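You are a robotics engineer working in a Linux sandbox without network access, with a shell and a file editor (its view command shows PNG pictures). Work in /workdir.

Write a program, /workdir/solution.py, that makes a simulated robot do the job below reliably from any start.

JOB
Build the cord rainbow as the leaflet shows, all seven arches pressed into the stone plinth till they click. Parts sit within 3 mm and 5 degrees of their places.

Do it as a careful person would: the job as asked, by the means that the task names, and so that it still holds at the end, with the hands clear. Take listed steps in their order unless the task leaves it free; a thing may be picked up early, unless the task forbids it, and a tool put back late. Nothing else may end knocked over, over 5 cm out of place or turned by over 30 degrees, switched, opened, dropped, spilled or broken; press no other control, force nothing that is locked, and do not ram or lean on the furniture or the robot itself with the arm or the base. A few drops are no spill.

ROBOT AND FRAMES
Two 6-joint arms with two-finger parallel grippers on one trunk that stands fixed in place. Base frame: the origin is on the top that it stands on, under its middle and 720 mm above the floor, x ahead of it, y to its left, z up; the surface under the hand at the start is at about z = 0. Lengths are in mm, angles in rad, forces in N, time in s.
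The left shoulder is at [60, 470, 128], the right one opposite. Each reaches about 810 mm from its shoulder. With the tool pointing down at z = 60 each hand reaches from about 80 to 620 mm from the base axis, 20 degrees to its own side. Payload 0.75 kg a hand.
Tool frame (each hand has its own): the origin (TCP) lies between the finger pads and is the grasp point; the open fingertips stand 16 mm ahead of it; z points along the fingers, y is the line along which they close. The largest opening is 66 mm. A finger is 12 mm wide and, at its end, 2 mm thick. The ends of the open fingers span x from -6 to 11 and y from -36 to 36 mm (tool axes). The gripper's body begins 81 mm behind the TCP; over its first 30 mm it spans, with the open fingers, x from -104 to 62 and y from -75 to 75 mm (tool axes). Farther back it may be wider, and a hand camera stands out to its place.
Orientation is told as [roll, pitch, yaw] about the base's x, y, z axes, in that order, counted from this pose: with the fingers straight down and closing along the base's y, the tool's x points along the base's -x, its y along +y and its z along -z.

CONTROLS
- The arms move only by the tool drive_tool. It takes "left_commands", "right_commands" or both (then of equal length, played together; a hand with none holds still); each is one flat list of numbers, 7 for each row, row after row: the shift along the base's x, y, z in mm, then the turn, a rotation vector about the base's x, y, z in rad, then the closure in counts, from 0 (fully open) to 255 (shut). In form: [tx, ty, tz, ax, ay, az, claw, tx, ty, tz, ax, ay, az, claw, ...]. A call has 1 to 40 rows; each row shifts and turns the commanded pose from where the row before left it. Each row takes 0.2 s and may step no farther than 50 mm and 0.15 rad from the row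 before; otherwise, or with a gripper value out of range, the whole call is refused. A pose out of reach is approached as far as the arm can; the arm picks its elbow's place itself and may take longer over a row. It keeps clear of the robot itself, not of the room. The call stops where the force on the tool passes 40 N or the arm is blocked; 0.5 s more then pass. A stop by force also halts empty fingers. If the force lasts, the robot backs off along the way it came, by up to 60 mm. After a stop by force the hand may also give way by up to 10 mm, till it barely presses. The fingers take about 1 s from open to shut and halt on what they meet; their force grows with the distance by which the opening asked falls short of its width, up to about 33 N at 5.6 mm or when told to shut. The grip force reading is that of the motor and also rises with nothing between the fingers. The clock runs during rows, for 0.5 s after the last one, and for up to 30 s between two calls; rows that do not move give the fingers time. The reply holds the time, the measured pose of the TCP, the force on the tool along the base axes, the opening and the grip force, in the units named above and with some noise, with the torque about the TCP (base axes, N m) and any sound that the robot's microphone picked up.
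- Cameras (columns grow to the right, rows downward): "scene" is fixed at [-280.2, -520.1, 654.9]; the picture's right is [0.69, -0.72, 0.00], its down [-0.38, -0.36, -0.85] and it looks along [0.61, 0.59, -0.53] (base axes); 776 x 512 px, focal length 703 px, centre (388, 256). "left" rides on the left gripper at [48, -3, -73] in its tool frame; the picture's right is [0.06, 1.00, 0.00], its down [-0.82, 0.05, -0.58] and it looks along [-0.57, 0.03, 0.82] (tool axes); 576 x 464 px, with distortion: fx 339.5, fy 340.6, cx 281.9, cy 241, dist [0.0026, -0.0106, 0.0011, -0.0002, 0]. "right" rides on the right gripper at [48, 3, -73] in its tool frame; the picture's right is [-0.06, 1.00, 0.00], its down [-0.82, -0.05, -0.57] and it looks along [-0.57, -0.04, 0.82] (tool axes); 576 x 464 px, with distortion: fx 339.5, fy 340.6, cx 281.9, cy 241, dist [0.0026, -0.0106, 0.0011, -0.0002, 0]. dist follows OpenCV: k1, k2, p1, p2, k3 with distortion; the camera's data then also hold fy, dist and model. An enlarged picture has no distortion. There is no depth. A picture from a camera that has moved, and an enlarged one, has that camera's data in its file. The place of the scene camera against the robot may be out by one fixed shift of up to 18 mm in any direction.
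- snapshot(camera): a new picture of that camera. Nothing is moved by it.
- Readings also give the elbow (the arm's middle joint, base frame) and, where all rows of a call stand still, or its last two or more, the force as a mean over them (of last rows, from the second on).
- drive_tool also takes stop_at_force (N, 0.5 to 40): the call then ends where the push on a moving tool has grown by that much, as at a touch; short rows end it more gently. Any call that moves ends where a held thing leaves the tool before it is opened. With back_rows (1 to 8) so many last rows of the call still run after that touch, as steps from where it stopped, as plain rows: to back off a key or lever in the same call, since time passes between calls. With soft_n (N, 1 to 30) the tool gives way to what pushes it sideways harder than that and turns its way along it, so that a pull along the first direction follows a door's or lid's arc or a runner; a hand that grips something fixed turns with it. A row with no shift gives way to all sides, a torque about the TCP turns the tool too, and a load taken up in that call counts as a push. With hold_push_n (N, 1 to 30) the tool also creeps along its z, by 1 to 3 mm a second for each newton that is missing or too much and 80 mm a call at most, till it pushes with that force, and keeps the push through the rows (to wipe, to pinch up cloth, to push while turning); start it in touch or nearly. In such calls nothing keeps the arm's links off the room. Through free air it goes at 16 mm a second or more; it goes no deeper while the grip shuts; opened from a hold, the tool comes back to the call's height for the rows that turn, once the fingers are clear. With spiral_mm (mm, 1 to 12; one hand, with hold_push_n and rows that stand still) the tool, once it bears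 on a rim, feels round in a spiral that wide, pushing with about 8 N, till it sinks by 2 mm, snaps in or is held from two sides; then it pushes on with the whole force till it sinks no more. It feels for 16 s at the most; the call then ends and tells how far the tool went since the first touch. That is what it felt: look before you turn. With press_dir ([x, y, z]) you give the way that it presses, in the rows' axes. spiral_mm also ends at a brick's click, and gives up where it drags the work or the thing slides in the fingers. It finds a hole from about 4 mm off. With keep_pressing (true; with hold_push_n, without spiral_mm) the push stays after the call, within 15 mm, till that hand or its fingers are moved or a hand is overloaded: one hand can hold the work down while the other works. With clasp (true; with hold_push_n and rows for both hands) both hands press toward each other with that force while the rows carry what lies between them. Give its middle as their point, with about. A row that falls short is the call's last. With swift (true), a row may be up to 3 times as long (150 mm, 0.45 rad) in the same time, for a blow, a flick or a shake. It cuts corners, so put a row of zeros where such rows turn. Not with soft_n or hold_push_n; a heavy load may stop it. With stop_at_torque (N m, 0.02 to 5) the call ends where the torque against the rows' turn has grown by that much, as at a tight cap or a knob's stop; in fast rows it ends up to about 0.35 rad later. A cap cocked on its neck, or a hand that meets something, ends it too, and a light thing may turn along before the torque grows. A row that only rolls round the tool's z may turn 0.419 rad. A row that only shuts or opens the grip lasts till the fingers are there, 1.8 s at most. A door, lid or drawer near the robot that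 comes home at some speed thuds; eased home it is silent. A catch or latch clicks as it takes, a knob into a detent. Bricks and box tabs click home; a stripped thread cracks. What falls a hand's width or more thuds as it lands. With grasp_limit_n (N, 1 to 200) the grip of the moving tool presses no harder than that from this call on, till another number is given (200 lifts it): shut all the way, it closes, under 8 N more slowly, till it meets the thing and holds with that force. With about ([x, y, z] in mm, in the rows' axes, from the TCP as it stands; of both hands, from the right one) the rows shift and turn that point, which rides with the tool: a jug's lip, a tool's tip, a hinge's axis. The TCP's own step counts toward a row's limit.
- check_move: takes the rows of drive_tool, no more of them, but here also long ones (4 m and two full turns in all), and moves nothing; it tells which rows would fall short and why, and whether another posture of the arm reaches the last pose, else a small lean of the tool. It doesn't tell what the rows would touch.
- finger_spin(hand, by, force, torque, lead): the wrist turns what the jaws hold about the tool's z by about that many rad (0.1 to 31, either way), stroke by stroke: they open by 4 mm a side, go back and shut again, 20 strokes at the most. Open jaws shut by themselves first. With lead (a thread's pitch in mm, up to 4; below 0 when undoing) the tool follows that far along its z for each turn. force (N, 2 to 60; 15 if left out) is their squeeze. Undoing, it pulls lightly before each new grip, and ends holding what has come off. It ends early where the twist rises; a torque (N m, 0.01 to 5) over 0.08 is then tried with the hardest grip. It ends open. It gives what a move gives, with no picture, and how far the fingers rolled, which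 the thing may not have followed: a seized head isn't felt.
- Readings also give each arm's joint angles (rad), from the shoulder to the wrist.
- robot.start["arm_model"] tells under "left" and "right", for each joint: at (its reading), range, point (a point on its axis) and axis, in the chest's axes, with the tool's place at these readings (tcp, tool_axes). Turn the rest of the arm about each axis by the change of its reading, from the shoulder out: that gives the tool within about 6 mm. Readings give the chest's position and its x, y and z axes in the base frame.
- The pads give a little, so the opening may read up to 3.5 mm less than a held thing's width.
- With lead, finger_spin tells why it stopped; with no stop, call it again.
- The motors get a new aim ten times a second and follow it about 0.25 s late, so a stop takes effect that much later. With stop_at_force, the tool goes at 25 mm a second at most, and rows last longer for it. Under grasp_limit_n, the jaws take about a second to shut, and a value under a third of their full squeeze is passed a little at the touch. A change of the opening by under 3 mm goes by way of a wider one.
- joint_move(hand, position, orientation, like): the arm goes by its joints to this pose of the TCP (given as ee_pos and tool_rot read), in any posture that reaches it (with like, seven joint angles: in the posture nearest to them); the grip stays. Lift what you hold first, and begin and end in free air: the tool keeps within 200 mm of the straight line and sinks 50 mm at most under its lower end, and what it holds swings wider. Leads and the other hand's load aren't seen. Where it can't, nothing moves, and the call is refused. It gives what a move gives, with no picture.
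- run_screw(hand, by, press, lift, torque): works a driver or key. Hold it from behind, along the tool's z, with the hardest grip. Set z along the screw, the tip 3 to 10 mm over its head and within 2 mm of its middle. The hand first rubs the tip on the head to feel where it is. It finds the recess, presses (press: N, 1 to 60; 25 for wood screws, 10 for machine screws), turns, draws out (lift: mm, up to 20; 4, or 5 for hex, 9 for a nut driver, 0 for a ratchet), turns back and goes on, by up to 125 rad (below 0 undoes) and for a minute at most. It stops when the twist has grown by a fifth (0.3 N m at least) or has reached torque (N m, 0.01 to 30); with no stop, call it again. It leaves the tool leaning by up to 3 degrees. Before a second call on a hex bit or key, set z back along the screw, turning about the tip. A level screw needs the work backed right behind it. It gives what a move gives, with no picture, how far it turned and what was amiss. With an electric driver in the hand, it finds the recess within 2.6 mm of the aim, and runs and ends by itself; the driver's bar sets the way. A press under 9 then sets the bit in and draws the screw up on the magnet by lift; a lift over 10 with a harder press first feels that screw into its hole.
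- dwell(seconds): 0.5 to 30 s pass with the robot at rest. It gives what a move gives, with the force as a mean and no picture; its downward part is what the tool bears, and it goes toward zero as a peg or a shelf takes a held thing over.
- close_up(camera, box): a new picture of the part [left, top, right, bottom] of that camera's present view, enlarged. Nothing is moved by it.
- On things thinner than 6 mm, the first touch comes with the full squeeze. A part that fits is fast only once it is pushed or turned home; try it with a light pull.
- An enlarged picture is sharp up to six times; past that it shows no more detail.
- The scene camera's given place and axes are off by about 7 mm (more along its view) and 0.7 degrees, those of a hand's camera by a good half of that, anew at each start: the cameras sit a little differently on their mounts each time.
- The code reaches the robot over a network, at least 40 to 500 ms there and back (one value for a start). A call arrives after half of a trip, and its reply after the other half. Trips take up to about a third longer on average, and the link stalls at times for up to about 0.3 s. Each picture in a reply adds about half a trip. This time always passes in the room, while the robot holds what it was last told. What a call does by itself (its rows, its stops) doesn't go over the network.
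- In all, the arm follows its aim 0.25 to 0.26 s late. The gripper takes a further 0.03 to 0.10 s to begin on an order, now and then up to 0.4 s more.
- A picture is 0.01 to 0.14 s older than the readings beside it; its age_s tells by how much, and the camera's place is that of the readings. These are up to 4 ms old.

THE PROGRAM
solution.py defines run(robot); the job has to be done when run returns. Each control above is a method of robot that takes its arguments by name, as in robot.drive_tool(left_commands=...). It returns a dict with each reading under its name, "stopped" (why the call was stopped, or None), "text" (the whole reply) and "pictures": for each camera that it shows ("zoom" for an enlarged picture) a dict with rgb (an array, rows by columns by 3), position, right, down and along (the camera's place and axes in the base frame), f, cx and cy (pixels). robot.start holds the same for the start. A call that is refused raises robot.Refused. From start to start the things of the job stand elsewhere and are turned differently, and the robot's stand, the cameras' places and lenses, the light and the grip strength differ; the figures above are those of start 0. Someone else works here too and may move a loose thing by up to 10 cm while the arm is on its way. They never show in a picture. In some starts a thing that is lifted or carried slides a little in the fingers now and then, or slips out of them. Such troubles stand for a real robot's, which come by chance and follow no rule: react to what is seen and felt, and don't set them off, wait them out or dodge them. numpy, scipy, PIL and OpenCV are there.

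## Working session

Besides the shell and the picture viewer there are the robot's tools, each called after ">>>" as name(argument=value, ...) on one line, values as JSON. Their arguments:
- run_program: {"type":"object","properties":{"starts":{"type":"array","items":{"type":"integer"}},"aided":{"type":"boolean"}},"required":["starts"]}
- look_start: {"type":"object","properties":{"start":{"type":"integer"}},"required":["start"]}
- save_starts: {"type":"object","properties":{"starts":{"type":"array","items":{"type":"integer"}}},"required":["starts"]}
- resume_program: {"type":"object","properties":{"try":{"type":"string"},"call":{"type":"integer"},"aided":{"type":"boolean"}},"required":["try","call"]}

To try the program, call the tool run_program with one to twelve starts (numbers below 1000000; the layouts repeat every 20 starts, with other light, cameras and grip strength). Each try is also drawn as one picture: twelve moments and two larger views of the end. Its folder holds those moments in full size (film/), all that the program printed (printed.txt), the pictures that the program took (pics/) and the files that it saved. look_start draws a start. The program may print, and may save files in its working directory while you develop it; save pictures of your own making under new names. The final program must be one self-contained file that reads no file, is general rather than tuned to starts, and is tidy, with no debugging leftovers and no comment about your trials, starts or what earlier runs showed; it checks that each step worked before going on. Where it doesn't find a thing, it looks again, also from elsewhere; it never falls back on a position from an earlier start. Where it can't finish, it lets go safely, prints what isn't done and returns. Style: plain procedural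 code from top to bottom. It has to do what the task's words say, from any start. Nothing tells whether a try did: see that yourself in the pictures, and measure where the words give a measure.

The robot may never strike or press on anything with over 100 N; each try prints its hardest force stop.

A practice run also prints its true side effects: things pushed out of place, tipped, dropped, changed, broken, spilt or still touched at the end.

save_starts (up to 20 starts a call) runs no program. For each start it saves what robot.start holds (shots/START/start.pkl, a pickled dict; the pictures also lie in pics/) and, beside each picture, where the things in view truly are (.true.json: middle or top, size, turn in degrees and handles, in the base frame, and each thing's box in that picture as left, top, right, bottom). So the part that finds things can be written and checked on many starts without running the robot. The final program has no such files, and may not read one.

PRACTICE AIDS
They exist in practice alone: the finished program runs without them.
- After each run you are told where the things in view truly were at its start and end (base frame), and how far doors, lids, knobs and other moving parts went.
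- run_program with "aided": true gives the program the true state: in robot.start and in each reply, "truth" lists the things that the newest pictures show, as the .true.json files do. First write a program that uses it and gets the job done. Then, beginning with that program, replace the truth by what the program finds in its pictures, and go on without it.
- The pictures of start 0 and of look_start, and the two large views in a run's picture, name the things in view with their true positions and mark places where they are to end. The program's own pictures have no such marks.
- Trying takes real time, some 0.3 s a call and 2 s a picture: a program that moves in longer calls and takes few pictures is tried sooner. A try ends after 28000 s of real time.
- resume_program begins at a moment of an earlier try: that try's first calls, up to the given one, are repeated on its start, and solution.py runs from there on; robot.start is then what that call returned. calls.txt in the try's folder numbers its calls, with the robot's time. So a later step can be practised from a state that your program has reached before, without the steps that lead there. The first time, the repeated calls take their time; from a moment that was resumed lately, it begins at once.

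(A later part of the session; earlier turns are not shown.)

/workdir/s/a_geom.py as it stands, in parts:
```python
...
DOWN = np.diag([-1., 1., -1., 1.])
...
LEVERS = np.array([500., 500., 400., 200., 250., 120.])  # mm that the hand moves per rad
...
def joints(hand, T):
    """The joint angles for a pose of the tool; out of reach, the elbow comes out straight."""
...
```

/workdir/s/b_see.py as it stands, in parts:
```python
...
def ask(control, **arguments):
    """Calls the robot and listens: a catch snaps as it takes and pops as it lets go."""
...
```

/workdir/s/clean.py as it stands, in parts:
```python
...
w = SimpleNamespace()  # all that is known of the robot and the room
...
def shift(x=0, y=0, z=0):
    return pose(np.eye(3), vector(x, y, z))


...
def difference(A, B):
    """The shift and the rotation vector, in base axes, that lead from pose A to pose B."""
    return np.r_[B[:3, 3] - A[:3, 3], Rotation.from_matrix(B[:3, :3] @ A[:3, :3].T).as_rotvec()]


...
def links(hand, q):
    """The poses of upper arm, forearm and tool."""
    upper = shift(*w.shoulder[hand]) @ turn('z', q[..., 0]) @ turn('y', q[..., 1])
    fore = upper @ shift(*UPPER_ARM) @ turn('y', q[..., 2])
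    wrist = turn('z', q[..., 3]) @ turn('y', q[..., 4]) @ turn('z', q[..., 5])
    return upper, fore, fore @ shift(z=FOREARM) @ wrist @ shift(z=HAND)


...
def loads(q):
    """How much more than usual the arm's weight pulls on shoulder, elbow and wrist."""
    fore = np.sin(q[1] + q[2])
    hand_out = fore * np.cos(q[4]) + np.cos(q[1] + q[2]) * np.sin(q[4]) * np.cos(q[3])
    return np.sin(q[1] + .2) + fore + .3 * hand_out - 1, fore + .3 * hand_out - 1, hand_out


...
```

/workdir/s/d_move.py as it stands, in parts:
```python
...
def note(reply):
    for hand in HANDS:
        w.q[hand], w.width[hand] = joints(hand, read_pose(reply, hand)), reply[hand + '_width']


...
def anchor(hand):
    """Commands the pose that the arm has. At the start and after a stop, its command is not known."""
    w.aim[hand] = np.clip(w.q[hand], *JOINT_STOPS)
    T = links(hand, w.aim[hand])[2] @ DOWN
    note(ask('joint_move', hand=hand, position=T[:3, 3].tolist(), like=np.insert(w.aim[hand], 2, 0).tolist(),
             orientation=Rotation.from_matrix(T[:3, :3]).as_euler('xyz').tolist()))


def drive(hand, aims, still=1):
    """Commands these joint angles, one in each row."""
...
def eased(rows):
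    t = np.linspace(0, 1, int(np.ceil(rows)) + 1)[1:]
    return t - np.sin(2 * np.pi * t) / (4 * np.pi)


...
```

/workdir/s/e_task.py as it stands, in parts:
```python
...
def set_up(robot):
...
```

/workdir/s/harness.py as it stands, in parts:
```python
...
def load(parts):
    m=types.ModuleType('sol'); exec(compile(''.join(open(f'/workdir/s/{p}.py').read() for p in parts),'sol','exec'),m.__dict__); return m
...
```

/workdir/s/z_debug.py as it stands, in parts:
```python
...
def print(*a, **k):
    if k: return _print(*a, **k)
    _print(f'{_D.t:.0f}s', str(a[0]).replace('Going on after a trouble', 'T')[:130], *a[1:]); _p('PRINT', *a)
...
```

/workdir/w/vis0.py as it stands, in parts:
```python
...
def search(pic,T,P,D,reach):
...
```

```bash
cd /workdir/runs; for d in 017_* 018_* 019_*; do echo -n "$d: "; awk '/> press (left|right)/{p=1;n=0} p&&/straight/{n++} p&&/snap/{printf "%d ", n+1; p=0} /let_go|back_off/{if(p)printf "X "; p=0}' $d/log.txt; echo; done; grep -h -A3 "> press l\|> press r" 017_*/log.txt | grep straight | cut -c14-150 | head -50
```

```text
017_start30: 1 1 1 1 1 1 1 
017_start35: 1 1 1 1 1 1 1 
017_start44: 1 1 1 1 1 1 1 
017_start46: 1 1 1 1 1 2 1 
017_start51: 1 1 1 1 1 1 1 
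017_start56: 1 1 1 1 1 1 1 
018_start42: 1 1 1 1 1 1 1 
018_start43: 1 1 1 2 1 1 1 
018_start45: 1 1 1 1 1 1 1 
018_start48: 1 1 1 1 1 1 X 1 
018_start50: 1 1 1 1 1 1 1 
018_start53: 1 1 1 1 1 1 1 
019_start54: 2 1 1 8 1 1 1 2 1 1 1 1 X 1 1 1 1 2 1 2 1 1 1 1 1 
019_start55: 1 1 X 1 1 1 1 1 2 X 1 1 1 1 1 1 1 1 4 1 2 1 1 1 4 X 
019_start57: 1 1 1 1 3 1 1 1 1 1 1 1 
019_start60: 1 1 1 1 1 1 1 1 1 1 1 
raight l 11.0 err [0.3 0.2 3.1] 0.2deg pins [  0.1   0.2 -14.8   0.1   0.2 -14.9] F [5.2, -4.6, 18.7] w 11.1
traight l 11.2 err [ 0.2 -0.   3.3] 0.4deg pins [  0.1  -0.3 -14.7   0.1   0.1 -14.8] F [7.2, -3.6, 16.1] w 10.7
traight l 11.3 err [-0.3  0.   3.1] 0.4deg pins [ -0.3  -0.4 -14.9  -0.3   0.2 -14.9] F [0.7, -1.4, 14.2] w 10.9
traight l 12.7 err [-0.3 -0.   3.4] 0.3deg pins [  0.3  -0.1 -14.9   0.3  -0.1 -14.3] F [-0.5, -3.1, 13.9] w 10.8
traight l 11.8 err [-0.2 -0.1  3.2] 0.4deg pins [ -0.4  -0.9 -14.6  -0.4  -0.8 -14.9] F [-3.5, 0.2, 12.0] w 10.6
traight l 12.0 err [-0.4 -0.3  3.2] 0.2deg pins [ -0.1  -0.7 -15.   -0.1  -0.4 -14.5] F [2.6, -3.1, 16.9] w 10.8
traight l 11.3 err [-0.6 -0.3  3. ] 0.5deg pins [ -0.2  -1.5 -15.3  -0.2  -1.5 -14.8] F [5.3, -5.9, 17.1] w 11.0
raight l 14.0 err [ 0.3 -0.1  2.9] 0.2deg pins [ -0.3  -0.4 -15.   -0.4  -0.3 -15.2] F [-1.4, 1.8, 6.9] w 11.0
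traight r 9.7 err [-0.2 -0.5  2.8] 0.5deg pins [ -0.1   0.7 -15.3  -0.1   0.8 -15. ] F [6.5, 5.9, 14.0] w 10.1
traight l 11.7 err [ 0.4 -0.1  2.7] 0.2deg pins [ -0.2  -0.7 -15.1  -0.2  -0.6 -15.4] F [5.3, -7.8, 12.6] w 11.1
traight r 15.0 err [ 0.3 -0.   3. ] 0.5deg pins [  0.8  -0.9 -15.3   0.7  -1.2 -14.6] F [2.4, 2.9, 9.8] w 10.7
traight l 10.8 err [-0.1 -0.6  3.2] 0.5deg pins [ -0.9  -0.8 -14.6  -0.9  -1.3 -15. ] F [16.7, -17.0, 4.9] w 11.0
traight r 10.3 err [-0.5  0.5  2.9] 0.8deg pins [  2.3   0.7 -16.2   2.3   0.  -13.9] F [8.3, 9.6, 14.8] w 10.8
traight l 10.5 err [0.1 0.2 2.9] 0.2deg pins [  0.   -0.7 -14.9   0.   -0.6 -15.2] F [6.8, -4.5, 14.8] w 10.7
raight l 8.3 err [-0.5 -0.1  3.4] 0.4deg pins [ -0.4  -0.3 -14.6  -0.4  -0.5 -14.6] F [5.0, -9.9, 17.4] w 10.9
raight r 14.4 err [-0.4  0.5  3.7] 0.5deg pins [  0.3   0.1 -14.5   0.3  -0.  -14.1] F [1.6, 9.0, 16.3] w 11.1
traight l 10.5 err [-0.3 -0.   3.4] 0.1deg pins [ -0.2  -0.  -14.7  -0.2  -0.  -14.6] F [7.9, -13.0, 17.1] w 11.1
traight r 13.7 err [-0.2 -0.1  3.5] 0.4deg pins [ -0.2   0.7 -14.5  -0.2   0.1 -14.4] F [-0.3, 3.7, 10.5] w 11.1
traight l 12.6 err [-0.6  0.2  3. ] 0.3deg pins [ -0.6  -0.2 -15.   -0.6  -0.4 -15. ] F [7.2, -11.5, 18.3] w 11.2
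traight l 11.9 err [ 0.  -1.2  2.6] 0.3deg pins [  0.1  -1.9 -15.6   0.1  -1.4 -15.2] F [3.6, -5.5, 15.8] w 10.9
traight l 12.3 err [-0.3 -0.1  3. ] 0.1deg pins [ -0.3   0.2 -15.   -0.3   0.3 -14.9] F [7.6, -8.7, 17.3] w 11.2
raight l 12.2 err [-0.5  0.2  3. ] 0.3deg pins [ -0.5   0.5 -15.   -0.5   0.5 -15. ] F [-0.9, -2.0, 17.5] w 10.8
traight r 13.8 err [-0.1  0.1  3.6] 0.2deg pins [ -0.    0.2 -14.4  -0.    0.1 -14.4] F [0.9, 3.2, 7.5] w 11.3
traight l 12.4 err [-0.1 -0.1  3.3] 0.5deg pins [  0.2  -0.6 -14.8   0.2  -0.9 -14.5] F [-0.6, -6.1, 16.6] w 10.9
traight r 13.7 err [-0.1  1.7  3.6] 0.6deg pins [ -0.2   2.5 -14.6  -0.2   2.8 -14.2] F [2.7, 7.5, 13.6] w 10.8
traight l 13.0 err [-0.3  0.3  3. ] 0.3deg pins [ -0.2  -0.5 -15.   -0.2  -0.6 -14.9] F [-1.2, -2.1, 10.8] w 10.9
traight r 13.5 err [0.8 0.4 4.7] 0.3deg pins [  0.7   0.8 -13.4   0.7   1.5 -13.3] F [5.6, 20.3, 4.6] w 10.9
traight r 8.7 err [0.6 1.5 7.3] 0.8deg pins [  0.4   3.1 -14.7   0.4   3.9 -14.5] F [-1.8, -8.6, 4.7] w 10.9
traight l 11.7 err [ 0.1 -0.   3.2] 0.3deg pins [  0.7  -0.4 -15.2   0.7  -0.5 -14.5] F [1.5, -8.1, 21.8] w 10.5
raight l 11.7 err [0.2 0.1 2.9] 0.1deg pins [  0.3   0.1 -15.2   0.3   0.1 -15.1] F [-0.5, -3.3, 20.6] w 10.9
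traight l 13.1 err [ 0.3 -0.1  2.9] 0.3deg pins [  0.6   0.1 -15.2   0.6   0.4 -15. ] F [-5.9, 3.1, 19.0] w 10.7
traight l 11.2 err [-0.   0.2  2.9] 0.2deg pins [  0.1   0.3 -15.1   0.   -0.  -15. ] F [-0.4, 0.4, 20.8] w 10.8
traight l 12.2 err [0.3 0.  3.2] 0.4deg pins [  0.8  -0.6 -15.2   0.8  -0.1 -14.6] F [1.8, 0.5, 14.0] w 10.7
traight l 13.3 err [-0.2 -0.7  2.9] 0.2deg pins [  0.   -1.2 -15.2   0.   -1.3 -15.1] F [0.3, -0.9, 16.6] w 10.9
traight l 13.7 err [0.1 0.1 2.9] 0.2deg pins [ -0.2   0.5 -14.9  -0.2   0.4 -15.2] F [0.6, -0.2, 17.2] w 11.0
traight l 13.2 err [-0.3 -0.5  3. ] 0.2deg pins [  0.1  -1.1 -15.1   0.1  -0.8 -14.8] F [0.6, -4.1, 18.7] w 10.9
raight l 11.6 err [0.1 0.2 2.9] 0.4deg pins [  0.4   0.1 -15.3   0.4   0.  -15. ] F [4.1, -2.8, 17.7] w 10.8
traight l 12.5 err [ 0.1 -0.3  2.7] 0.4deg pins [  0.5  -0.6 -15.4   0.5  -0.3 -15.2] F [-0.3, 1.0, 12.3] w 11.1
traight l 11.6 err [-0.3 -0.3  3.1] 0.1deg pins [ -0.   -0.4 -15.   -0.   -0.5 -14.9] F [1.1, 0.5, 17.9] w 11.0
traight l 10.5 err [-0.  -0.4  3.1] 0.2deg pins [  0.4  -0.7 -15.1   0.4  -0.5 -14.8] F [-0.1, -0.7, 19.3] w 10.6
traight l 11.3 err [ 0.2 -0.5  2.9] 0.1deg pins [  0.7  -0.2 -15.3   0.7  -0.4 -15. ] F [5.5, -4.8, 18.2] w 10.8
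traight l 11.6 err [ 0.2 -0.1  2.8] 0.2deg pins [  0.6  -0.4 -15.4   0.6   0.1 -15. ] F [0.9, -2.3, 16.8] w 10.9
traight l 9.9 err [-0.  -0.2  3.1] 0.5deg pins [  1.4   0.  -15.8   1.4  -0.5 -14. ] F [0.3, -1.3, 11.6] w 10.7
```

```bash
cd /workdir/runs; sed -n '/334.5 #159/,/#169 < height/p' 019_start55/log.txt | cut -c1-200; echo; grep -B4 -A22 "> press r.*5\|> press l.*5" 018_start48/log.txt | cut -c1-200 | tail -45; for s in 33 44 52; do grep -B6 -A6 pop 016_start$s/log.txt | cut -c1-180; echo; done
```

```text
 334.5 #159 straight l 0.9 err [-0.6 -1.  -0.3] 0.3deg pins [-1.2  0.4  1.7 -1.2 -0.   1.6] F [-6.3, 6.9, -1.5] w 11.2
 335.8 #160 straight l 1.1 err [-1.1  1.9 -1.7] 0.5deg pins [ 2.2  2.1 -0.4  2.1  2.4  0.2] F [17.7, -18.2, 2.5] w 11.2
 337.1 #161 straight l 2.2 err [0.3 0.8 1.5] 0.3deg pins [ 0.9 -0.5  1.4  0.9 -0.1  1.3] F [-14.4, 15.2, -3.8] w 11.2
 338.7 #162 straight l 4.4 err [ 0.4 -0.7  1.7] 0.4deg pins [-0.7 -0.9 -1.2 -0.7 -1.3 -1.4] F [0.5, -1.6, 5.2] w 11.2
 340.4 #163 straight l 4.7 err [ 0.4 -0.4 -4.2] 0.2deg pins [ -0.1  -0.1 -10.3  -0.1  -0.2 -10.1] F [5.5, -5.9, 4.8] w 11.2
 340.4 #163 < lower_pins True
 340.4 #163 > press left 3
 341.9 #164 straight l 7.9 err [ 0.5 -0.4  4.5] 0.3deg pins [ -0.6  -1.1 -13.4  -0.6  -1.1 -13.7] F [15.8, -16.2, 4.5] w 11.2
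 343.5 #165 straight l 8.5 err [ 0.8 -0.5  8.3] 0.7deg pins [ -1.1  -1.6 -13.3  -1.1  -1.8 -14.1] F [-2.2, 3.3, 11.7] w 11.2
 343.5 #165 > check_held left 2
 343.5 #166 track r  ok plinth:133/138/138 1:3/3/3 arch:24/24/24 legs 0/0,0/0 sur1 dtips [ 0.3  0.1 -0.1  0.3  0.   0. ] held [2.4 1.4 7.8] [-0.4  0.   1.9]
 343.5 #166 < check_held True
 343.5 #166 > let_go left
 346.3 #167 open l 22.0 -> 22.2 0.1 shifted [ 0.1 -0.  -0.3]
 346.3 #167 > back_off left
 348.2 #168 straight l 35.0 err [-0.4 -1.   0.9] 0.1deg  F [15.8, -16.4, 1.3] w 22.2
 348.2 #168 > height_over_seat right 2
 348.2 #169 track r  ok plinth:135/138/138 arch:39/39/39 legs 0/0,0/0 sur0 dtips [-0.3  0.   1.6 -0.3 -0.1  1.4]
 348.2 #169 < height_over_seat 1.6432590332315016

 380.3 #187 straight r 0.7 err [-1.1 -0.1 -6.3] 0.6deg pins [-1.8 -1.  -6.6 -1.8 -0.8 -7.4] F [-7.1, -20.7, -5.3] w 11.3
 381.7 #188 straight r 1.1 err [-0.9 -0.2 -4.5] 0.5deg pins [ -1.4  -1.  -11.3  -1.4  -1.  -11.9] F [7.2, 23.5, 4.2] w 11.3
 383.1 #189 TEXT heard: snap
 383.1 #189 straight r 0.9 err [-1.  -0.3 -3.1] 0.2deg pins [ -1.1  -0.4 -14.7  -1.1  -0.1 -14.7] F [6.9, 25.8, 2.6] w 11.3
 384.5 #190 straight r 1.1 err [-1.   0.2 -0.1] 0.2deg pins [ -0.7   0.2 -14.9  -0.7   0.6 -14.7] F [-6.5, -18.0, -3.5] w 11.3
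 387.1 #191 straight r 11.8 err [ -0.8  -0.1 -11.4] 1.2deg pins [ -2.3  -2.  -13.6  -2.3  -1.5 -15.3] F [-6.3, -15.6, -8.3] w 11.3
 389.3 #192 TEXT heard: pop
 389.3 #192 straight r 8.5 err [-0.3 -0.2 -5. ] 0.8deg pins [ -1.   -0.8 -10.6  -1.   -1.8 -11.4] F [6.9, 19.4, 0.5] w 11.2
 389.3 #192 < lower_pins True
 389.3 #192 > press right
 390.9 #193 straight r 7.0 err [-1.1 -0.1  5.1] 0.4deg pins [ -0.8   1.  -13.   -0.8   0.7 -12.8] F [5.0, 21.1, 5.7] w 11.2
 392.7 #194 TEXT heard: snap
 392.7 #194 straight r 9.2 err [-2.8  0.2  8. ] 0.6deg pins [ -2.5   1.7 -14.1  -2.5   2.1 -13.9] F [-5.8, -5.6, 11.5] w 11.2

 447.4 #263 straight l 11.3 err [-0.7  0.4  3. ] 0.3deg pins [ -0.6   0.  -15.   -0.6  -0.4 -15. ] F [-0.4, 0.8, 11.7] w 10.9
 448.8 #264 TEXT heard: snap
 448.8 #264 straight l 7.0 err [-0.7  0.6  6.8] 0.6deg pins [ -0.2  -0.9 -15.4  -0.2  -0.8 -14.9] F [4.1, -4.6, 18.2] w 11.0
 448.8 #264 > let_go left
 450.1 #265 open l 22.0 -> 22.2 0.1 shifted [1.9 3.5 7.4]
 450.1 #265 > back_off left
 451.9 #266 TEXT heard: pop
 451.9 #266 straight l 35.0 err [0.7 1.4 2. ] 0.2deg  F [-0.1, 0.0, -8.0] w 22.2
 451.9 #266 > height_over_seat right 5
 451.9 #267 track r  ok plinth:63/65/66 arch:58/58/58 legs 6/6,0/0 sur1 dtips [-0.1 -0.3  0.4 -0.1 -0.3  0.2]
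 451.9 #267 < height_over_seat 0.35094830408802125
 451.9 #267 > press_home left 5
 451.9 #267 > plan_grasp 5

 365.9 #167 straight l 3.0 err [-1.1  2.  -0.8] 0.5deg pins [-2.9  1.3 14.6 -2.9  0.9 13.7] F [1.8, -0.5, 4.2] w 10.9
 367.4 #168 straight l 3.8 err [ 0.   0.1 -0.3] 0.1deg pins [ 0.1  0.2 10.8  0.1  0.1 10.9] F [0.6, -1.4, 5.6] w 10.9
 369.0 #169 straight l 3.0 err [ 0.6 -0.5  0. ] 0.1deg pins [ 0.8  0.   7.8  0.8 -0.   7.9] F [0.6, -0.9, 5.9] w 10.9
 370.6 #170 straight l 3.1 err [ 0.1  0.3 -0.3] 0.2deg pins [-0.2  0.4  4.6 -0.2  0.6  4.4] F [0.8, -1.3, 5.3] w 10.9
 372.1 #171 straight l 2.5 err [-1.5 -0.1 -0.5] 0.2deg pins [-1.2 -1.   1.5 -1.2 -1.4  1.5] F [1.1, 0.3, 4.1] w 10.9
 373.7 #172 straight l 1.5 err [ 0.6 -2.   1.7] 0.5deg pins [ 1.9 -2.3  3.   1.9 -2.5  3.4] F [-5.9, 6.4, -2.5] w 10.9
 375.2 #173 TEXT heard: pop
 375.2 #173 straight l 2.4 err [0.1 0.8 2.9] 0.3deg pins [0.2 0.5 4.6 0.2 0.3 5.2] F [4.3, -5.3, -1.7] w 10.9
 376.8 #174 straight l 3.0 err [-0.1  0.9 -0.2] 0.2deg pins [-0.8  0.8  2.  -0.8  0.5  1.7] F [-0.3, 1.0, 3.5] w 10.9
 378.7 #175 straight l 4.9 err [0.5 0.1 1.1] 0.1deg pins [ 0.4  0.5 -1.9  0.4  0.3 -1.9] F [0.4, -0.6, 6.4] w 10.9
 380.4 #176 straight l 4.2 err [ 0.2 -0.   0.4] 0.1deg pins [ 0.1  0.2 -5.6  0.1  0.  -5.6] F [2.1, -0.9, 4.8] w 10.9
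 380.4 #176 < lower_pins True
 380.4 #176 > press left
```

```bash
cd /workdir/s; cat > kfit.py <<'EOF'
import glob
from harness import *
m=load(['a_geom']); w=m.w; w.shoulder={'left':np.array([60,470,128.]),'right':np.array([60,-470,128.])}
for f in sorted(glob.glob('../runs/019_*/lag.pkl')+glob.glob('../runs/018_*/lag.pkl'))[:7]:
  for H in m.HANDS:
    X,Y,Q=[],[],[]
    for (hand,q0,aim0,path,aim,q,a,k,holding,kk,F,Tq,n) in pickle.load(open(f,'rb')):
        if hand!=H or q[2]<.8: continue
        T=m.links(hand,q)[2]; J=np.array([m.difference(T,m.links(hand,q+1e-5*e)[2])/1e-5 for e in np.eye(6)])
        tau=J[:,:3]@F/1000+J[:,3:]@Tq
        X.append(aim-q); Y.append(-tau); Q.append(m.loads(q))
    X,Y,Q=map(np.array,(X,Y,Q)); out=[]
    for j in range(6):
        A=np.c_[X[:,j],np.ones(len(X)),Q]; c=np.linalg.lstsq(A,Y[:,j],rcond=None)[0]; r=Y[:,j]-A@c
        out.append(f'{c[0]:6.1f} (res {r.std():.2f}/{Y[:,j].std():.2f})')
    print(f[8:19],H[0],*out)
EOF
python3 kfit.py
```

```text
018_start42 l   34.2 (res 0.56/0.59)   57.6 (res 1.83/2.08)  262.2 (res 1.83/3.07)   -2.6 (res 0.29/0.30)  -41.4 (res 1.82/1.88)    7.3 (res 0.04/0.06)
018_start42 r   60.6 (res 0.71/0.78)   30.6 (res 1.99/2.06)  316.8 (res 2.15/3.76)    5.0 (res 0.30/0.31) -123.7 (res 2.30/2.46)    2.3 (res 0.04/0.04)
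018_start43 l   58.9 (res 0.63/0.65)   37.1 (res 1.83/1.98)  294.1 (res 2.21/3.43)   14.3 (res 0.27/0.28) -137.1 (res 2.17/2.32)    3.8 (res 0.03/0.04)
018_start43 r   74.1 (res 0.62/0.71)  100.3 (res 2.04/2.90)  346.0 (res 1.74/3.35)   29.0 (res 0.32/0.39)   -3.7 (res 2.04/2.12)    4.9 (res 0.05/0.05)
018_start45 l   28.8 (res 0.58/0.60)   42.8 (res 2.34/2.53)  291.8 (res 2.31/4.27)    2.2 (res 0.32/0.33) -172.2 (res 2.23/2.56)    1.8 (res 0.04/0.04)
018_start45 r   56.9 (res 0.79/0.84)   39.2 (res 1.66/1.81)  286.0 (res 2.11/3.31)   -3.8 (res 0.25/0.27)  -62.0 (res 2.15/2.22)    2.8 (res 0.03/0.04)
018_start48 l   56.0 (res 0.48/0.53)   66.4 (res 1.66/1.97)  279.3 (res 1.91/3.04)  -14.7 (res 0.29/0.31)  -26.4 (res 1.73/1.76)    3.5 (res 0.04/0.04)
018_start48 r   45.0 (res 0.75/0.81)   38.6 (res 1.79/2.02)  323.7 (res 2.10/3.55)   18.6 (res 0.37/0.39)  -41.8 (res 2.28/2.33)    0.1 (res 0.05/0.05)
018_start50 l   63.0 (res 0.68/0.74)   64.0 (res 1.86/2.18)  234.1 (res 2.29/3.34)   30.6 (res 0.35/0.40)  -21.0 (res 1.97/2.01)    5.6 (res 0.05/0.06)
018_start50 r   41.2 (res 0.65/0.68)   60.4 (res 1.49/1.81)  197.0 (res 2.08/3.42)   34.5 (res 0.33/0.38)   -9.9 (res 1.70/2.18)    2.4 (res 0.04/0.05)
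018_start53 l   21.6 (res 0.57/0.58)   62.8 (res 1.80/2.07)  314.2 (res 1.63/3.49)   -8.7 (res 0.30/0.31)  -84.4 (res 1.81/2.00)    5.2 (res 0.04/0.05)
018_start53 r   40.1 (res 0.59/0.63)   80.9 (res 1.72/2.14)  321.2 (res 1.53/3.33)   10.5 (res 0.35/0.36)   12.6 (res 1.76/1.92)    3.3 (res 0.04/0.05)
019_start54 l   66.0 (res 0.44/0.49)   59.4 (res 2.14/2.40)  292.1 (res 2.38/3.22)    9.5 (res 0.22/0.22)  -51.4 (res 2.10/2.15)    4.3 (res 0.04/0.04)
019_start54 r   53.5 (res 0.40/0.47)   56.5 (res 2.44/2.64)  313.4 (res 2.71/4.11)   14.0 (res 0.23/0.24) -110.7 (res 2.20/2.33)    2.9 (res 0.04/0.04)
```

```bash
cd /workdir/s; cat > kfit.py <<'EOF'
import glob
from harness import *
m=load(['a_geom']); w=m.w; w.shoulder={'left':np.array([60,470,128.]),'right':np.array([60,-470,128.])}
for f in sorted(glob.glob('../runs/019_*/lag.pkl')+glob.glob('../runs/018_*/lag.pkl'))[:4]:
  for H in m.HANDS:
   for mode in ('pinv','three','wrist'):
    A,Y=[],[]
    for (hand,q0,aim0,path,aim,q,a,k,holding,kk,F,Tq,n) in pickle.load(open(f,'rb')):
        if hand!=H or q[2]<.8 or np.abs(np.array(path)[-1]-q).max()>.012: continue
        off=m.shift(z=-200 if mode=='wrist' else 0)
        T=m.links(hand,q)[2]@off; J=np.array([m.difference(T,m.links(hand,q+1e-5*e)[2]@off)/1e-5 for e in np.eye(6)])[:,:3]/1000
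        if mode!='pinv': J[3:]=0
        P=-np.linalg.pinv(J); lo=np.array(m.loads(q))+(1,1,0)
        A.append(np.c_[P*(aim-q),P[:,1]*lo[0],P[:,2]*lo[1]]); Y.append(F)
    A,Y=np.vstack(A),np.concatenate(Y); c=np.linalg.lstsq(A,Y,rcond=None)[0]
    print(f[8:19],H[0],mode,c,'res',(Y-A@c).std().round(2),Y.std().round(2))
EOF
python3 kfit.py
```

```text
018_start42 l pinv [109.1  128.51 443.42 114.98 214.76  -0.     1.58   4.27] res 4.23 7.18
018_start42 l three [ 73.16 105.46 154.93  -0.     0.     0.     1.5    1.87] res 4.74 7.18
018_start42 l wrist [ 92.98 100.44 109.16  -0.     0.     0.     1.3    1.33] res 4.43 7.18
018_start42 r pinv [ 67.24 117.83 490.41   7.12  87.68   0.     1.12   4.19] res 4.55 8.23
018_start42 r three [101.49  87.6  221.31   0.     0.     0.     1.03   1.97] res 4.71 8.23
018_start42 r wrist [ 53.46  83.55 136.94   0.     0.     0.     0.64   0.94] res 3.96 8.23
018_start43 l pinv [ 78.63 134.37 573.02  50.06 250.5    0.     1.62   4.73] res 4.75 8.0
018_start43 l three [ 36.78 103.83 202.    -0.     0.     0.     1.47   1.8 ] res 4.85 8.0
018_start43 l wrist [ 51.48  99.34 120.64   0.     0.     0.     1.3    1.04] res 3.98 8.0
018_start43 r pinv [ 97.93 151.33 505.47 -15.37 219.    -0.     1.42   2.45] res 3.96 7.63
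018_start43 r three [ 64.33 125.86 213.    -0.     0.     0.     1.21   0.8 ] res 4.3 7.63
018_start43 r wrist [ 86.3  111.15 151.53   0.     0.     0.     1.36   0.75] res 3.91 7.63
018_start45 l pinv [ 53.67 130.22 537.68  23.54 246.18  -0.     1.36   1.66] res 4.77 9.39
018_start45 l three [ 31.89  98.11 183.13   0.     0.     0.     1.84   0.5 ] res 5.81 9.39
018_start45 l wrist [ 30.79  80.47 126.11  -0.     0.     0.     1.52   0.25] res 5.4 9.39
018_start45 r pinv [ 80.67 124.24 462.97   6.15  80.62  -0.     1.65   1.63] res 4.8 7.75
018_start45 r three [ 57.32  94.44 198.85   0.     0.     0.     1.4    0.69] res 4.88 7.75
018_start45 r wrist [ 34.33 102.67 135.38   0.     0.     0.     1.44   0.45] res 3.92 7.75
018_start48 l pinv [114.93 127.81 419.46 150.89 139.86   0.     1.07   1.8 ] res 3.78 6.52
018_start48 l three [ 53.26 105.74 202.66   0.     0.     0.     1.29   0.84] res 3.91 6.52
018_start48 l wrist [ 61.95 109.24 159.52   0.     0.     0.     1.11   0.56] res 3.07 6.52
018_start48 r pinv [ 55.99 136.37 459.81  20.61 155.92   0.     0.81   2.6 ] res 4.76 7.79
018_start48 r three [ 16.74 106.95 230.87  -0.     0.     0.     0.85   0.96] res 4.67 7.79
018_start48 r wrist [ 59.45 107.52 165.33  -0.     0.     0.     1.04   0.78] res 3.78 7.79
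```

```bash
cd /workdir/s; cat > lpstat.py <<'EOF'
import glob,re,sys,numpy as np
for pat in sys.argv[1:]:
  allx,alln,first=[],[],[]
  for f in sorted(glob.glob(f'../runs/{pat}/log.txt')):
    L=open(f).read().splitlines(); out=[]; cur=None
    for i,l in enumerate(L):
        if '> lower_pins' in l: cur=[]
        elif '< lower_pins' in l and cur is not None:
            c=np.array(cur)
            if len(c):
                mx=abs(c[:,[0,3]]).max(); out.append(f'{len(c)}/{mx:.1f}'+('' if 'True' in l else '!')); allx.append(mx); alln.append(len(c))
            cur=None
        elif cur is not None and ' pins [' in l: cur.append([float(v) for v in re.search(r'pins \[(.*?)\]',l).group(1).split()])
    print(f[8:19],*out)
  allx=np.array(allx); print('n',len(allx),'steps',np.mean(alln).round(1),'x>1.5',(allx>1.5).mean().round(2),'x>2',(allx>2).mean().round(2),'x>2.5',(allx>2.5).mean().round(2))
EOF
python3 lpstat.py '01[78]_*' '019_*'; grep -B16 -A8 "375.2 #173 TEXT" ../runs/016_start44/log.txt | cut -c1-170 | head -12;  grep "END\|PRINT" ../runs/016_start44/log.txt
```

```text
017_start30 4/0.3 9/1.3 4/0.7 8/2.6 4/0.5 4/1.8 3/0.4
017_start35 3/0.3 4/0.9 4/0.4 9/1.7 2/0.3 2/0.8 7/1.2
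017_start44 4/1.4 4/0.7 7/1.3 4/0.8 5/0.8 9/2.1 6/1.3
017_start46 4/1.3 4/0.4 5/0.7 5/0.8! 4/1.2! 9/1.8 5/0.8 12/2.1 4/0.5
017_start51 4/1.2 6/1.4 7/1.0 4/0.7 10/2.1 7/1.6 8/2.2! 5/0.4
017_start56 6/1.0 7/1.5 5/0.4 12/3.2! 6/1.1 10/1.5 7/1.0 7/1.2
018_start42 5/0.6 8/1.6 6/1.1 5/1.0 5/0.9 7/0.8 6/1.3
018_start43 8/1.5 6/0.6 4/0.4 4/0.6 6/1.0 7/1.1 5/0.7
018_start45 5/1.4 4/0.9 5/1.0 7/1.6 4/0.5 6/1.5 7/1.6
018_start48 7/0.8 3/0.7 4/0.7 8/1.5 4/0.5 5/0.8 4/0.2
018_start50 11/1.8 4/0.4 6/0.6 8/0.9 7/1.9 9/2.9 3/0.7
018_start53 6/1.3 5/0.5 6/1.5 7/1.2 9/0.9 4/0.5 5/1.3
n 88 steps 5.8 x>1.5 0.18 x>2 0.08 x>2.5 0.03
019_start54 3/0.5 8/1.8 5/0.5 6/1.0 5/1.3! 6/2.5 5/0.7 6/1.4 7/1.5
019_start55 5/1.5 8/1.0 10/2.2 6/2.5! 8/1.0 5/0.4 5/0.9 10/3.0 3/0.9 12/2.3
019_start57 3/0.3 5/1.0 5/1.1 4/1.0 3/0.3 5/0.8 3/1.8
019_start60 3/0.6 4/0.8 4/0.4 4/1.0 3/0.4 8/1.1 3/0.6
n 33 steps 5.5 x>1.5 0.21 x>2 0.15 x>2.5 0.03
```

```bash
cd /workdir/runs; for f in 017_start46 017_start51 017_start56 019_start54 019_start55; do echo == $f; awk '/> lower_pins/{b=prev2"\n"prev} {b=b"\n"$0; prev2=prev; prev=$0} /lower_pins False/{print b; getline; print; getline; getline; print}' $f/log.txt | cut -c9-175 | grep -v "^$\|check_held"; done
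```

```text
== 017_start46
168 track l  ok plinth:115/115/115 2:17/17/17 arch:52/52/52 legs 1/1,6/6 sur3 dtips [-0.2  0.4  0.1 -0.2  0.6 -0.1] held [ 2.7  0.5 10. ] [ 3.4  1.5 -0.5]
168 > lower_pins right 3
169 straight r 3.1 err [-0.7 -0.1 -4. ] 0.3deg pins [-0.8 -0.7 -1.1 -0.8 -0.7 -1.3] F [-4.7, -19.2, -5.0] w 10.8
170 straight r 0.7 err [ 0.6 -1.   0.1] 0.1deg pins [ 0.7 -0.6 -1.1  0.7 -0.5 -1.2] F [4.8, 21.8, 2.4] w 10.8
171 straight r 1.1 err [0.5 0.3 1.9] 0.1deg pins [0.3 0.5 0.8 0.3 0.5 0.7] F [-5.0, -21.1, -6.5] w 10.8
172 straight r 3.8 err [0.1 0.5 2.5] 0.1deg pins [-0.   0.8 -0.5 -0.   0.8 -0.5] F [5.2, 20.2, 3.8] w 10.8
173 straight r 5.5 err [-0.   0.6  4.4] 0.1deg pins [-0.1  0.9 -1.6 -0.1  0.9 -1.6] F [5.6, 20.6, 5.4] w 10.8
173 < lower_pins False
174 straight r 25.0 err [-0.2  0.6  0.9] 0.1deg pins [-0.6  1.6 24.3 -0.6  1.6 24.2] F [-5.0, -22.0, -8.4] w 10.8
175 track l  ok plinth:119/119/119 2:22/22/22 arch:57/57/57 legs 6/6,6/6 sur1 dtips [-0.1 -0.1  0.  -0.1  0.1 -0.2] held [ 2.6  0.5 10.1] [ 3.4  1.6 -0.4]
180 track l  ok plinth:117/117/117 2:37/37/37 arch:56/56/56 legs 5/5,3/3 sur1 dtips [ 0.1 -0.1  0.3  0.1 -0.2  0.4] held [2.4 0.6 9.7] [ 3.3  1.9 -0.7]
180 > lower_pins right 3
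181 straight r 3.1 err [-0.7 -0.  -0.5] 0.2deg pins [-1.2 -0.3  1.8 -1.2 -0.3  1.4] F [5.9, 24.2, 3.3] w 10.8
182 straight r 0.7 err [ 0.  -0.1  0.5] 0.1deg pins [ 0.2 -0.   2.   0.2 -0.   2.1] F [6.0, 19.5, 1.7] w 10.8
183 straight r 5.1 err [-0.1 -0.5  3.2] 0.3deg pins [ 0.6 -0.6 -0.2  0.6 -0.3  0.5] F [-1.1, -6.1, 1.2] w 10.8
184 straight r 6.2 err [-0.4  0.3  4.3] 0.3deg pins [-0.9  0.6 -1.4 -0.9  0.4 -1.9] F [1.2, 2.9, 7.3] w 10.8
184 < lower_pins False
185 straight r 25.0 err [-0.6 -0.4 -0.4] 0.2deg pins [-1.7 -0.  23.3 -1.7 -0.3 22.5] F [-5.3, -20.8, -7.2] w 10.8
186 track l  ok plinth:124/124/124 2:38/38/38 arch:60/60/60 legs 6/6,6/6 sur1 dtips [ 0.2  0.4 -0.2  0.2 -0.1  0.1] held [2.4 0.7 9.7] [ 3.4  1.8 -0.9]
== 017_start51
295 track r  ok plinth:59/61/67 5:66/66/66 arch:89/89/90 legs 6/6,0/0 sur2 dtips [-0.5  0.1  0.4 -0.5 -0.6  0.1] held [1.7 0.1 8.2] [ 0.3  0.3 -0.1]
295 > lower_pins left 6
296 straight l 3.2 err [ 0.3 -0.7  0.3] 0.4deg pins [ 0.7 -0.7  5.3  0.7 -1.8  5.8] F [-0.3, -0.4, 5.5] w 10.9
297 straight l 3.1 err [-0.4 -0.1 -0.2] 0.3deg pins [-0.4 -0.   2.3 -0.4 -1.   2.4] F [0.6, -2.6, 6.1] w 10.9
298 straight l 0.6 err [ 0.4  0.3 -0.7] 0.1deg pins [0.2 0.3 1.3 0.2 0.8 1.4] F [-1.5, 1.6, 1.9] w 10.9
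299 straight l 0.5 err [ 0.4  0.4 -0.3] 0.1deg pins [0.2 0.4 1.  0.2 0.9 1.1] F [-1.1, 1.3, 1.7] w 10.9
300 straight l 0.6 err [ 0.4  0.4 -0.2] 0.1deg pins [0.2 0.4 0.8 0.2 0.9 0.9] F [-1.3, 1.7, 1.8] w 10.9
301 straight l 0.6 err [ 0.3  0.2 -0.4] 0.2deg pins [-0.1  0.2  0.6 -0.1  0.7  0.3] F [0.9, -2.1, 2.9] w 10.9
302 straight l 3.5 err [-0.2 -0.6  2.7] 0.3deg pins [ 0.4 -1.3 -0.6  0.4 -0.7  0.1] F [4.8, -6.7, 16.9] w 10.9
303 straight l 5.8 err [ 0.2 -0.8  5.2] 1.0deg pins [ 2.2 -2.6 -2.   2.2 -2.5  0.5] F [-3.4, -2.6, 18.9] w 10.9
303 < lower_pins False
304 straight l 25.0 err [1.8 1.1 0.3] 0.3deg pins [ 4.2 -1.4 22.9  4.2 -1.4 26.2] F [0.2, -0.2, -8.6] w 10.9
305 track r  ok plinth:61/63/69 5:59/59/59 arch:96/96/97 legs 5/5,6/6 sur17 dtips [-1.6  1.5  1.3 -1.5  2.8 -0.7] held [1.8 0.2 7.9] [1.1 0.8 0.2]
== 017_start56
184 track r  ok plinth:112/113/124 2:27/27/27 arch:53/53/53 legs 1/1,6/6 sur1 dtips [-0.3 -0.   0.2 -0.3  0.   0.1] held [2.1 0.5 8.8] [ 0.5  0.6 -0. ]
184 > lower_pins left 3
185 straight l 3.5 err [-0.5 -0.3  0. ] 0.3deg pins [-0.7 -0.1  5.7 -0.7 -0.7  5.5] F [10.7, -7.7, 1.6] w 10.6
186 straight l 3.1 err [ 0.4 -1.1  1.5] 0.4deg pins [ 1.5 -0.6  3.7  1.4 -1.1  4.4] F [3.3, -3.7, 14.5] w 10.6
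187 straight l 2.4 err [ 0.7 -0.7  2. ] 0.6deg pins [ 1.5 -1.5  3.7  1.5 -1.1  4.3] F [4.7, -2.6, 14.2] w 10.6
188 straight l 2.2 err [ 0.4 -1.2  2. ] 0.5deg pins [ 1.6 -1.4  3.6  1.6 -0.9  4.4] F [7.9, -5.6, 17.1] w 10.6
189 straight l 2.4 err [0.6 0.  1.8] 0.4deg pins [1.2 0.1 3.4 1.1 0.4 4.1] F [5.6, -4.5, 13.0] w 10.6
190 straight l 1.9 err [0.8 0.7 1.8] 0.3deg pins [0.9 0.8 3.5 0.9 1.1 4.1] F [10.4, -8.7, 17.6] w 10.6
191 straight l 2.1 err [0.7 0.9 1.8] 0.3deg pins [0.7 1.2 3.5 0.7 1.2 4.1] F [7.6, -4.4, 17.7] w 10.6
192 straight l 2.1 err [0.5 1.  1.8] 0.3deg pins [0.5 1.2 3.5 0.5 1.2 4.1] F [9.4, -5.4, 19.8] w 10.6
193 straight l 2.1 err [0.4 1.  1.8] 0.4deg pins [0.5 1.4 3.4 0.5 1.4 4.1] F [1.1, 2.0, 15.8] w 10.6
194 straight l 2.1 err [-0.3 -0.2  1.8] 0.2deg pins [-0.2 -0.1  3.7 -0.2 -0.4  3.8] F [-7.1, 7.8, 10.3] w 10.6
195 straight l 6.8 err [-1.1 -2.8  6.4] 1.0deg pins [ 1.4 -4.2  2.8  1.3 -4.9  4. ] F [2.2, -4.1, 30.4] w 10.6
196 straight l 9.9 err [-0.2 -2.5  8.4] 1.5deg pins [ 3.2 -4.2  1.2  3.2 -3.9  3.7] F [3.2, -3.7, 33.5] w 10.7
196 < lower_pins False
197 straight l 25.0 err [-0.3  3.  -4.6] 1.0deg pins [ 0.2 -0.7 22.3  0.2  0.3 23.3] F [0.5, -0.5, -8.7] w 10.6
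198 track r  BAD ['plinth', 2, 'arch'] plinth:117/117/124 2:24/24/24 arch:59/59/59 legs 6/6,6/6 sur66 dtips [0. 0. 0. 0. 0. 0.] held [2.1 0.5 8.8] [ 0.5  0.6 -0. ]
== 019_start54
283 track r  ok plinth:92/92/96 3:44/44/44 arch:65/65/65 legs 5/5,1/1 sur3 dtips [ 0.2 -0.5  0.3  0.2 -0.8  0.4] held [ 3.2  1.6 10. ] [-10.9  -6.8   0.4]
283 > lower_pins left 4
284 straight l 3.8 err [-0.5 -0.3  0.1] 0.3deg pins [ 0.7  0.2  4.5  0.7 -0.1  4.8] F [-0.3, 0.8, 4.2] w 11.2
285 straight l 2.7 err [ 0.5  0.  -0.4] 0.4deg pins [-0.5 -0.1  1.8 -0.5  0.8  1.4] F [-2.3, 7.1, -0.5] w 11.2
286 straight l 0.5 err [ 0.1 -0.3  0.1] 0.2deg pins [ 0.4 -0.1  1.6  0.4 -0.4  1.7] F [2.4, -6.9, -2.8] w 11.2
287 straight l 4.7 err [ 0.1 -0.9  2.6] 0.2deg pins [ 1.2  0.3 -0.6  1.2  0.1 -0.1] F [5.4, -17.2, 3.8] w 11.2
288 straight l 5.7 err [-0.3 -0.8  3.9] 0.2deg pins [ 1.3  0.1 -2.4  1.3 -0.1 -1.9] F [4.9, -16.6, 4.5] w 11.2
288 < lower_pins False
289 straight l 25.0 err [ 0.  -0.5  0.2] 0.4deg pins [ 1.8  1.4 22.8  1.8  0.7 23.3] F [-5.0, 17.3, -6.3] w 11.2
290 track r  ok plinth:91/91/96 3:46/46/46 arch:71/71/71 legs 6/6,6/6 sur5 dtips [-0.6  0.5  0.3 -0.6 -0.2  0.1] held [3.7 1.8 9.8] [-10.9  -6.8   0.2]
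== 019_start55
194 track l  ok plinth:135/148/148 1:26/26/26 arch:41/41/43 legs 6/6,2/2 sur6 dtips [-0.2  0.2 -0.6 -0.2  0.1 -0.8] held [3.2 0.6 8.6] [-0.2 -1.4 -0.7]
194 > lower_pins right 2
195 straight r 3.2 err [-0.3 -0.8 -0. ] 0.4deg pins [-1.4  0.5  2.6 -1.4  0.   2. ] F [-9.1, -10.3, -1.4] w 11.1
196 straight r 0.9 err [-0.1 -0.7  0.5] 0.3deg pins [-1.1 -0.4  2.7 -1.1  0.   2.3] F [7.7, 9.5, -0.8] w 11.1
197 straight r 0.9 err [0.5 0.9 1.4] 0.3deg pins [ 1.6 -0.3  3.1  1.6 -0.3  3.6] F [13.7, 16.6, 2.9] w 11.1
198 straight r 1.7 err [ 0.5 -0.2  0.2] 0.1deg pins [ 0.1 -0.5  2.1  0.1 -0.7  2.2] F [16.6, 19.9, 1.6] w 11.1
199 straight r 5.2 err [1.4 0.  1.6] 0.4deg pins [ 0.8 -1.5 -1.6  0.8 -2.  -1.2] F [7.1, 8.6, 13.1] w 11.1
200 straight r 4.8 err [2.2 0.6 4.6] 0.8deg pins [ 2.5 -2.8 -2.   2.5 -2.7 -0.8] F [10.3, 11.0, 15.4] w 11.1
200 < lower_pins False
201 TRUTH CHANGE blue cord arch [427.   6.  62.  75.   0.] -> [428.   6.  64.  75.   0.]
```

```bash
cd /workdir/s; cat > small.py <<'EOF'
import pickle,glob,numpy as np,cv2
LEV=np.array([500,500,400,200,250,120.])
W=330; im=np.full((2*W,4*W,3),255,np.uint8)
for f in sorted(glob.glob('../runs/01[789]_*/lag.pkl')):
    last={}
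    for rec in pickle.load(open(f,'rb')):
        hand,q0,aim0,path,aim,q,a,k,holding,kk,F,Tq,n=rec
        p=last.get(hand); last[hand]=rec
        learn=(a and a[0]) or k.get('learn')
        if p is None or not learn: continue
        want=(path[-1]-q0)*LEV
        if np.linalg.norm(want)>12: continue
        long_before=np.linalg.norm((p[5]-p[1])*LEV)>15
        for c,j in enumerate((0,1,2,4)):
            prev=(p[5]-p[1])[j]*LEV[j]; da=(aim-aim0)[j]*LEV[j]; dq=(q-q0)[j]*LEV[j]
            if abs(prev)<.5: continue
            s=np.sign(prev); da*=s; dq*=s
            if da>=0: pt=(int(c*W+30+da*35),int(W-60-dq*35)); ok=da<8 and -1.5<dq<7.5
            else: pt=(int(c*W+10-da*12),int(2*W-60+dq*30)); ok=da>-26 and -8<dq<1.8
            if ok: cv2.circle(im,pt,2,(0,0,255) if long_before else (200,80,0),-1)
for c in range(4):
    cv2.line(im,(c*W+30,W-60),(c*W+30+250,W-60-250),(0,0,0)); cv2.line(im,(c*W+30,W-60),(c*W+W,W-60),(150,150,150)); cv2.line(im,(c*W+10,2*W-60),(c*W+W,2*W-60),(150,150,150))
    for t in range(8): cv2.putText(im,str(t),(c*W+26+35*t,W-5),0,.4,(0,0,0)); cv2.putText(im,str(4*t),(c*W+6+48*t,2*W-5),0,.4,(0,0,0))
cv2.imwrite('/tmp/o.png',im)
EOF
python3 small.py
```

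```text
(no output)
```

View /tmp/o.png

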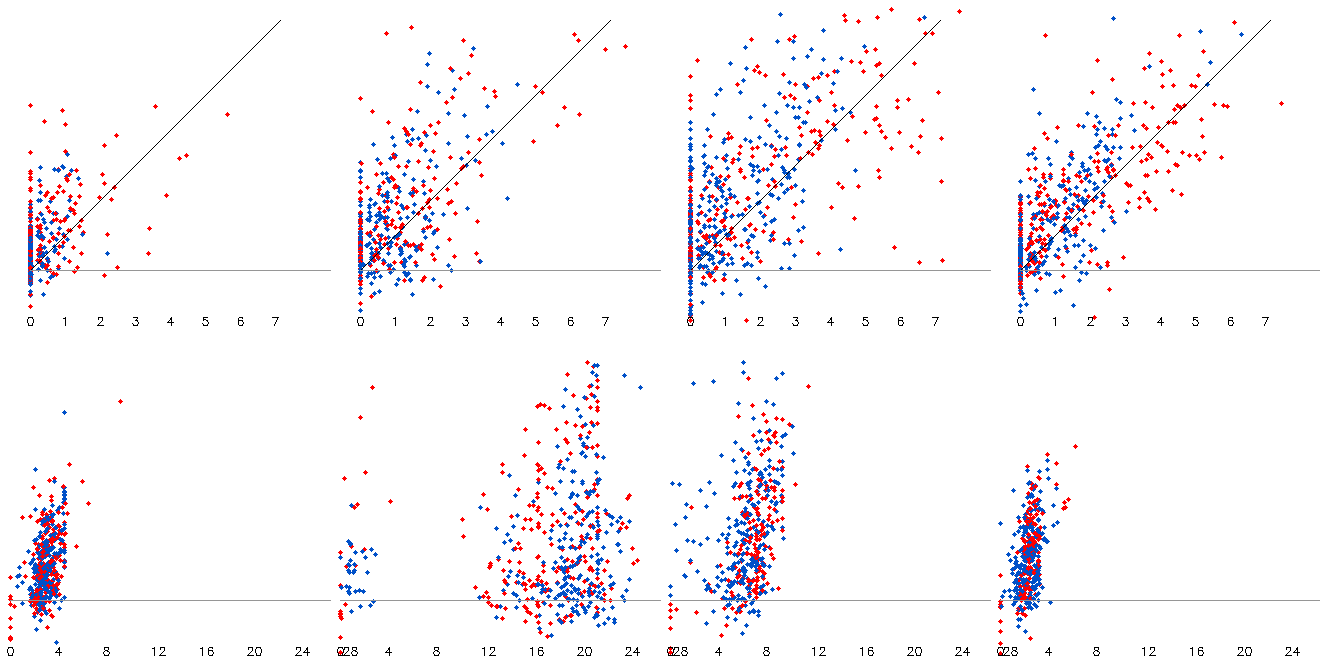

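```bash
cd /workdir/s; cat > x_creep.py <<'EOF'

def run(robot):
    np.set_printoptions(precision=1, suppress=True, linewidth=200)
    set_up(robot); h = 'left'; anchor(h); out = open('log.txt', 'w')
    q = joints(h, shift(250, 60, 260) @ DOWN); q0 = w.q[h]
    drive(h, [q0 + t * (q - q0) for t in eased(16)])
    def show(tag, base): print(tag, 'lag', (w.aim[h] - w.q[h]) * LEVERS, 'moved', (w.q[h] - base) * LEVERS, file=out)
    def wait(n, base, kind='dwell'):
        for _ in range(n):
            if kind == 'dwell': note(ask('dwell', seconds=.5))
            else: drive(h, [], 1)
            show('   ' + kind, base)
    wait(4, w.q[h])
    for j in (2, 1, 0, 4):
        e = np.eye(6)[j] / LEVERS
        for step, rows, kind in ((30, 4, 'dwell'), (2, 1, 'rows'), (2, 1, 'dwell'), (-40, 4, 'rows'), (-2, 1, 'dwell'), (-1, 1, 'dwell')):
            base, a = w.q[h], w.aim[h]
            drive(h, [a + e * step * (i + 1) / rows for i in range(rows)]); show(f'joint {j + 1} step {step}', base); wait(3, base, kind)
    e = np.eye(6)[2] / LEVERS
    for i in range(26):
        base = w.q[h]; drive(h, [w.aim[h] + e * (1 if i < 13 else -1)]); show(f'ramp3 {i}', base)
    e = np.eye(6)[1] / LEVERS
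    for i in range(26):
        base = w.q[h]; drive(h, [w.aim[h] + e * (2 if i < 13 else -2)]); show(f'ramp2 {i}', base)
    out.close()
EOF
cat a_geom.py b_see.py c_plan.py d_move.py e_task.py x_creep.py > ../solution.py
```

```text
(no output)
```

>>> run_program(starts=[46], aided=true)

```text
start 46: the program ran to its end; ended at 168 s after 154 calls; force stops 0; side effects: none; picture: runs/020_start46/film.png
truly, at the start (base frame, mm): stone plinth middle [190.0, 89.0, 17.0], turned 167.0 degrees; purple cord arch middle [325.0, 334.0, 43.0], turned 30.0 degrees; blue cord arch middle [359.0, -186.0, 50.0], turned 4.0 degrees; teal cord arch middle [347.0, 296.0, 57.0], turned 30.0 degrees; green cord arch middle [356.0, -142.0, 64.0], turned 4.0 degrees; yellow cord arch middle [282.0, 411.0, 71.0], turned 30.0 degrees; orange cord arch middle [353.0, -98.0, 78.0], turned 4.0 degrees; red cord arch middle [303.0, 373.0, 85.0], turned 30.0 degrees; arch rack middle [356.0, -142.0, 11.0], turned -86.0 degrees; rainbow leaflet middle [584.0, 100.0, 133.0], turned -90.0 degrees; small fringe tier middle [360.0, -400.0, 18.0], turned -159.0 degrees; arch rack middle [314.0, 354.0, 11.0], turned -60.0 degrees; spacer bead middle [210.0, -430.0, 8.0], turned 90.0 degrees; spacer bead middle [270.0, -465.0, 8.0], turned 90.0 degrees; tree leaflet middle [579.0, -440.0, 133.0], turned -90.0 degrees
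truly, at the end (base frame, mm): stone plinth middle [190.0, 89.0, 17.0], turned 167.0 degrees; purple cord arch middle [325.0, 334.0, 43.0], turned 30.0 degrees; blue cord arch middle [359.0, -186.0, 50.0], turned 4.0 degrees; teal cord arch middle [347.0, 296.0, 57.0], turned 30.0 degrees; green cord arch middle [356.0, -142.0, 64.0], turned 4.0 degrees; yellow cord arch middle [282.0, 411.0, 71.0], turned 30.0 degrees; orange cord arch middle [353.0, -98.0, 78.0], turned 4.0 degrees; red cord arch middle [303.0, 373.0, 85.0], turned 30.0 degrees; arch rack middle [356.0, -142.0, 11.0], turned -86.0 degrees; small fringe tier middle [360.0, -400.0, 18.0], turned -159.0 degrees; rainbow leaflet middle [584.0, 100.0, 133.0], turned -90.0 degrees; spacer bead middle [210.0, -430.0, 8.0], turned 90.0 degrees; arch rack middle [314.0, 354.0, 11.0], turned -60.0 degrees; spacer bead middle [270.0, -465.0, 8.0], turned 90.0 degrees; tree leaflet middle [579.0, -440.0, 133.0], turned -90.0 degrees
```

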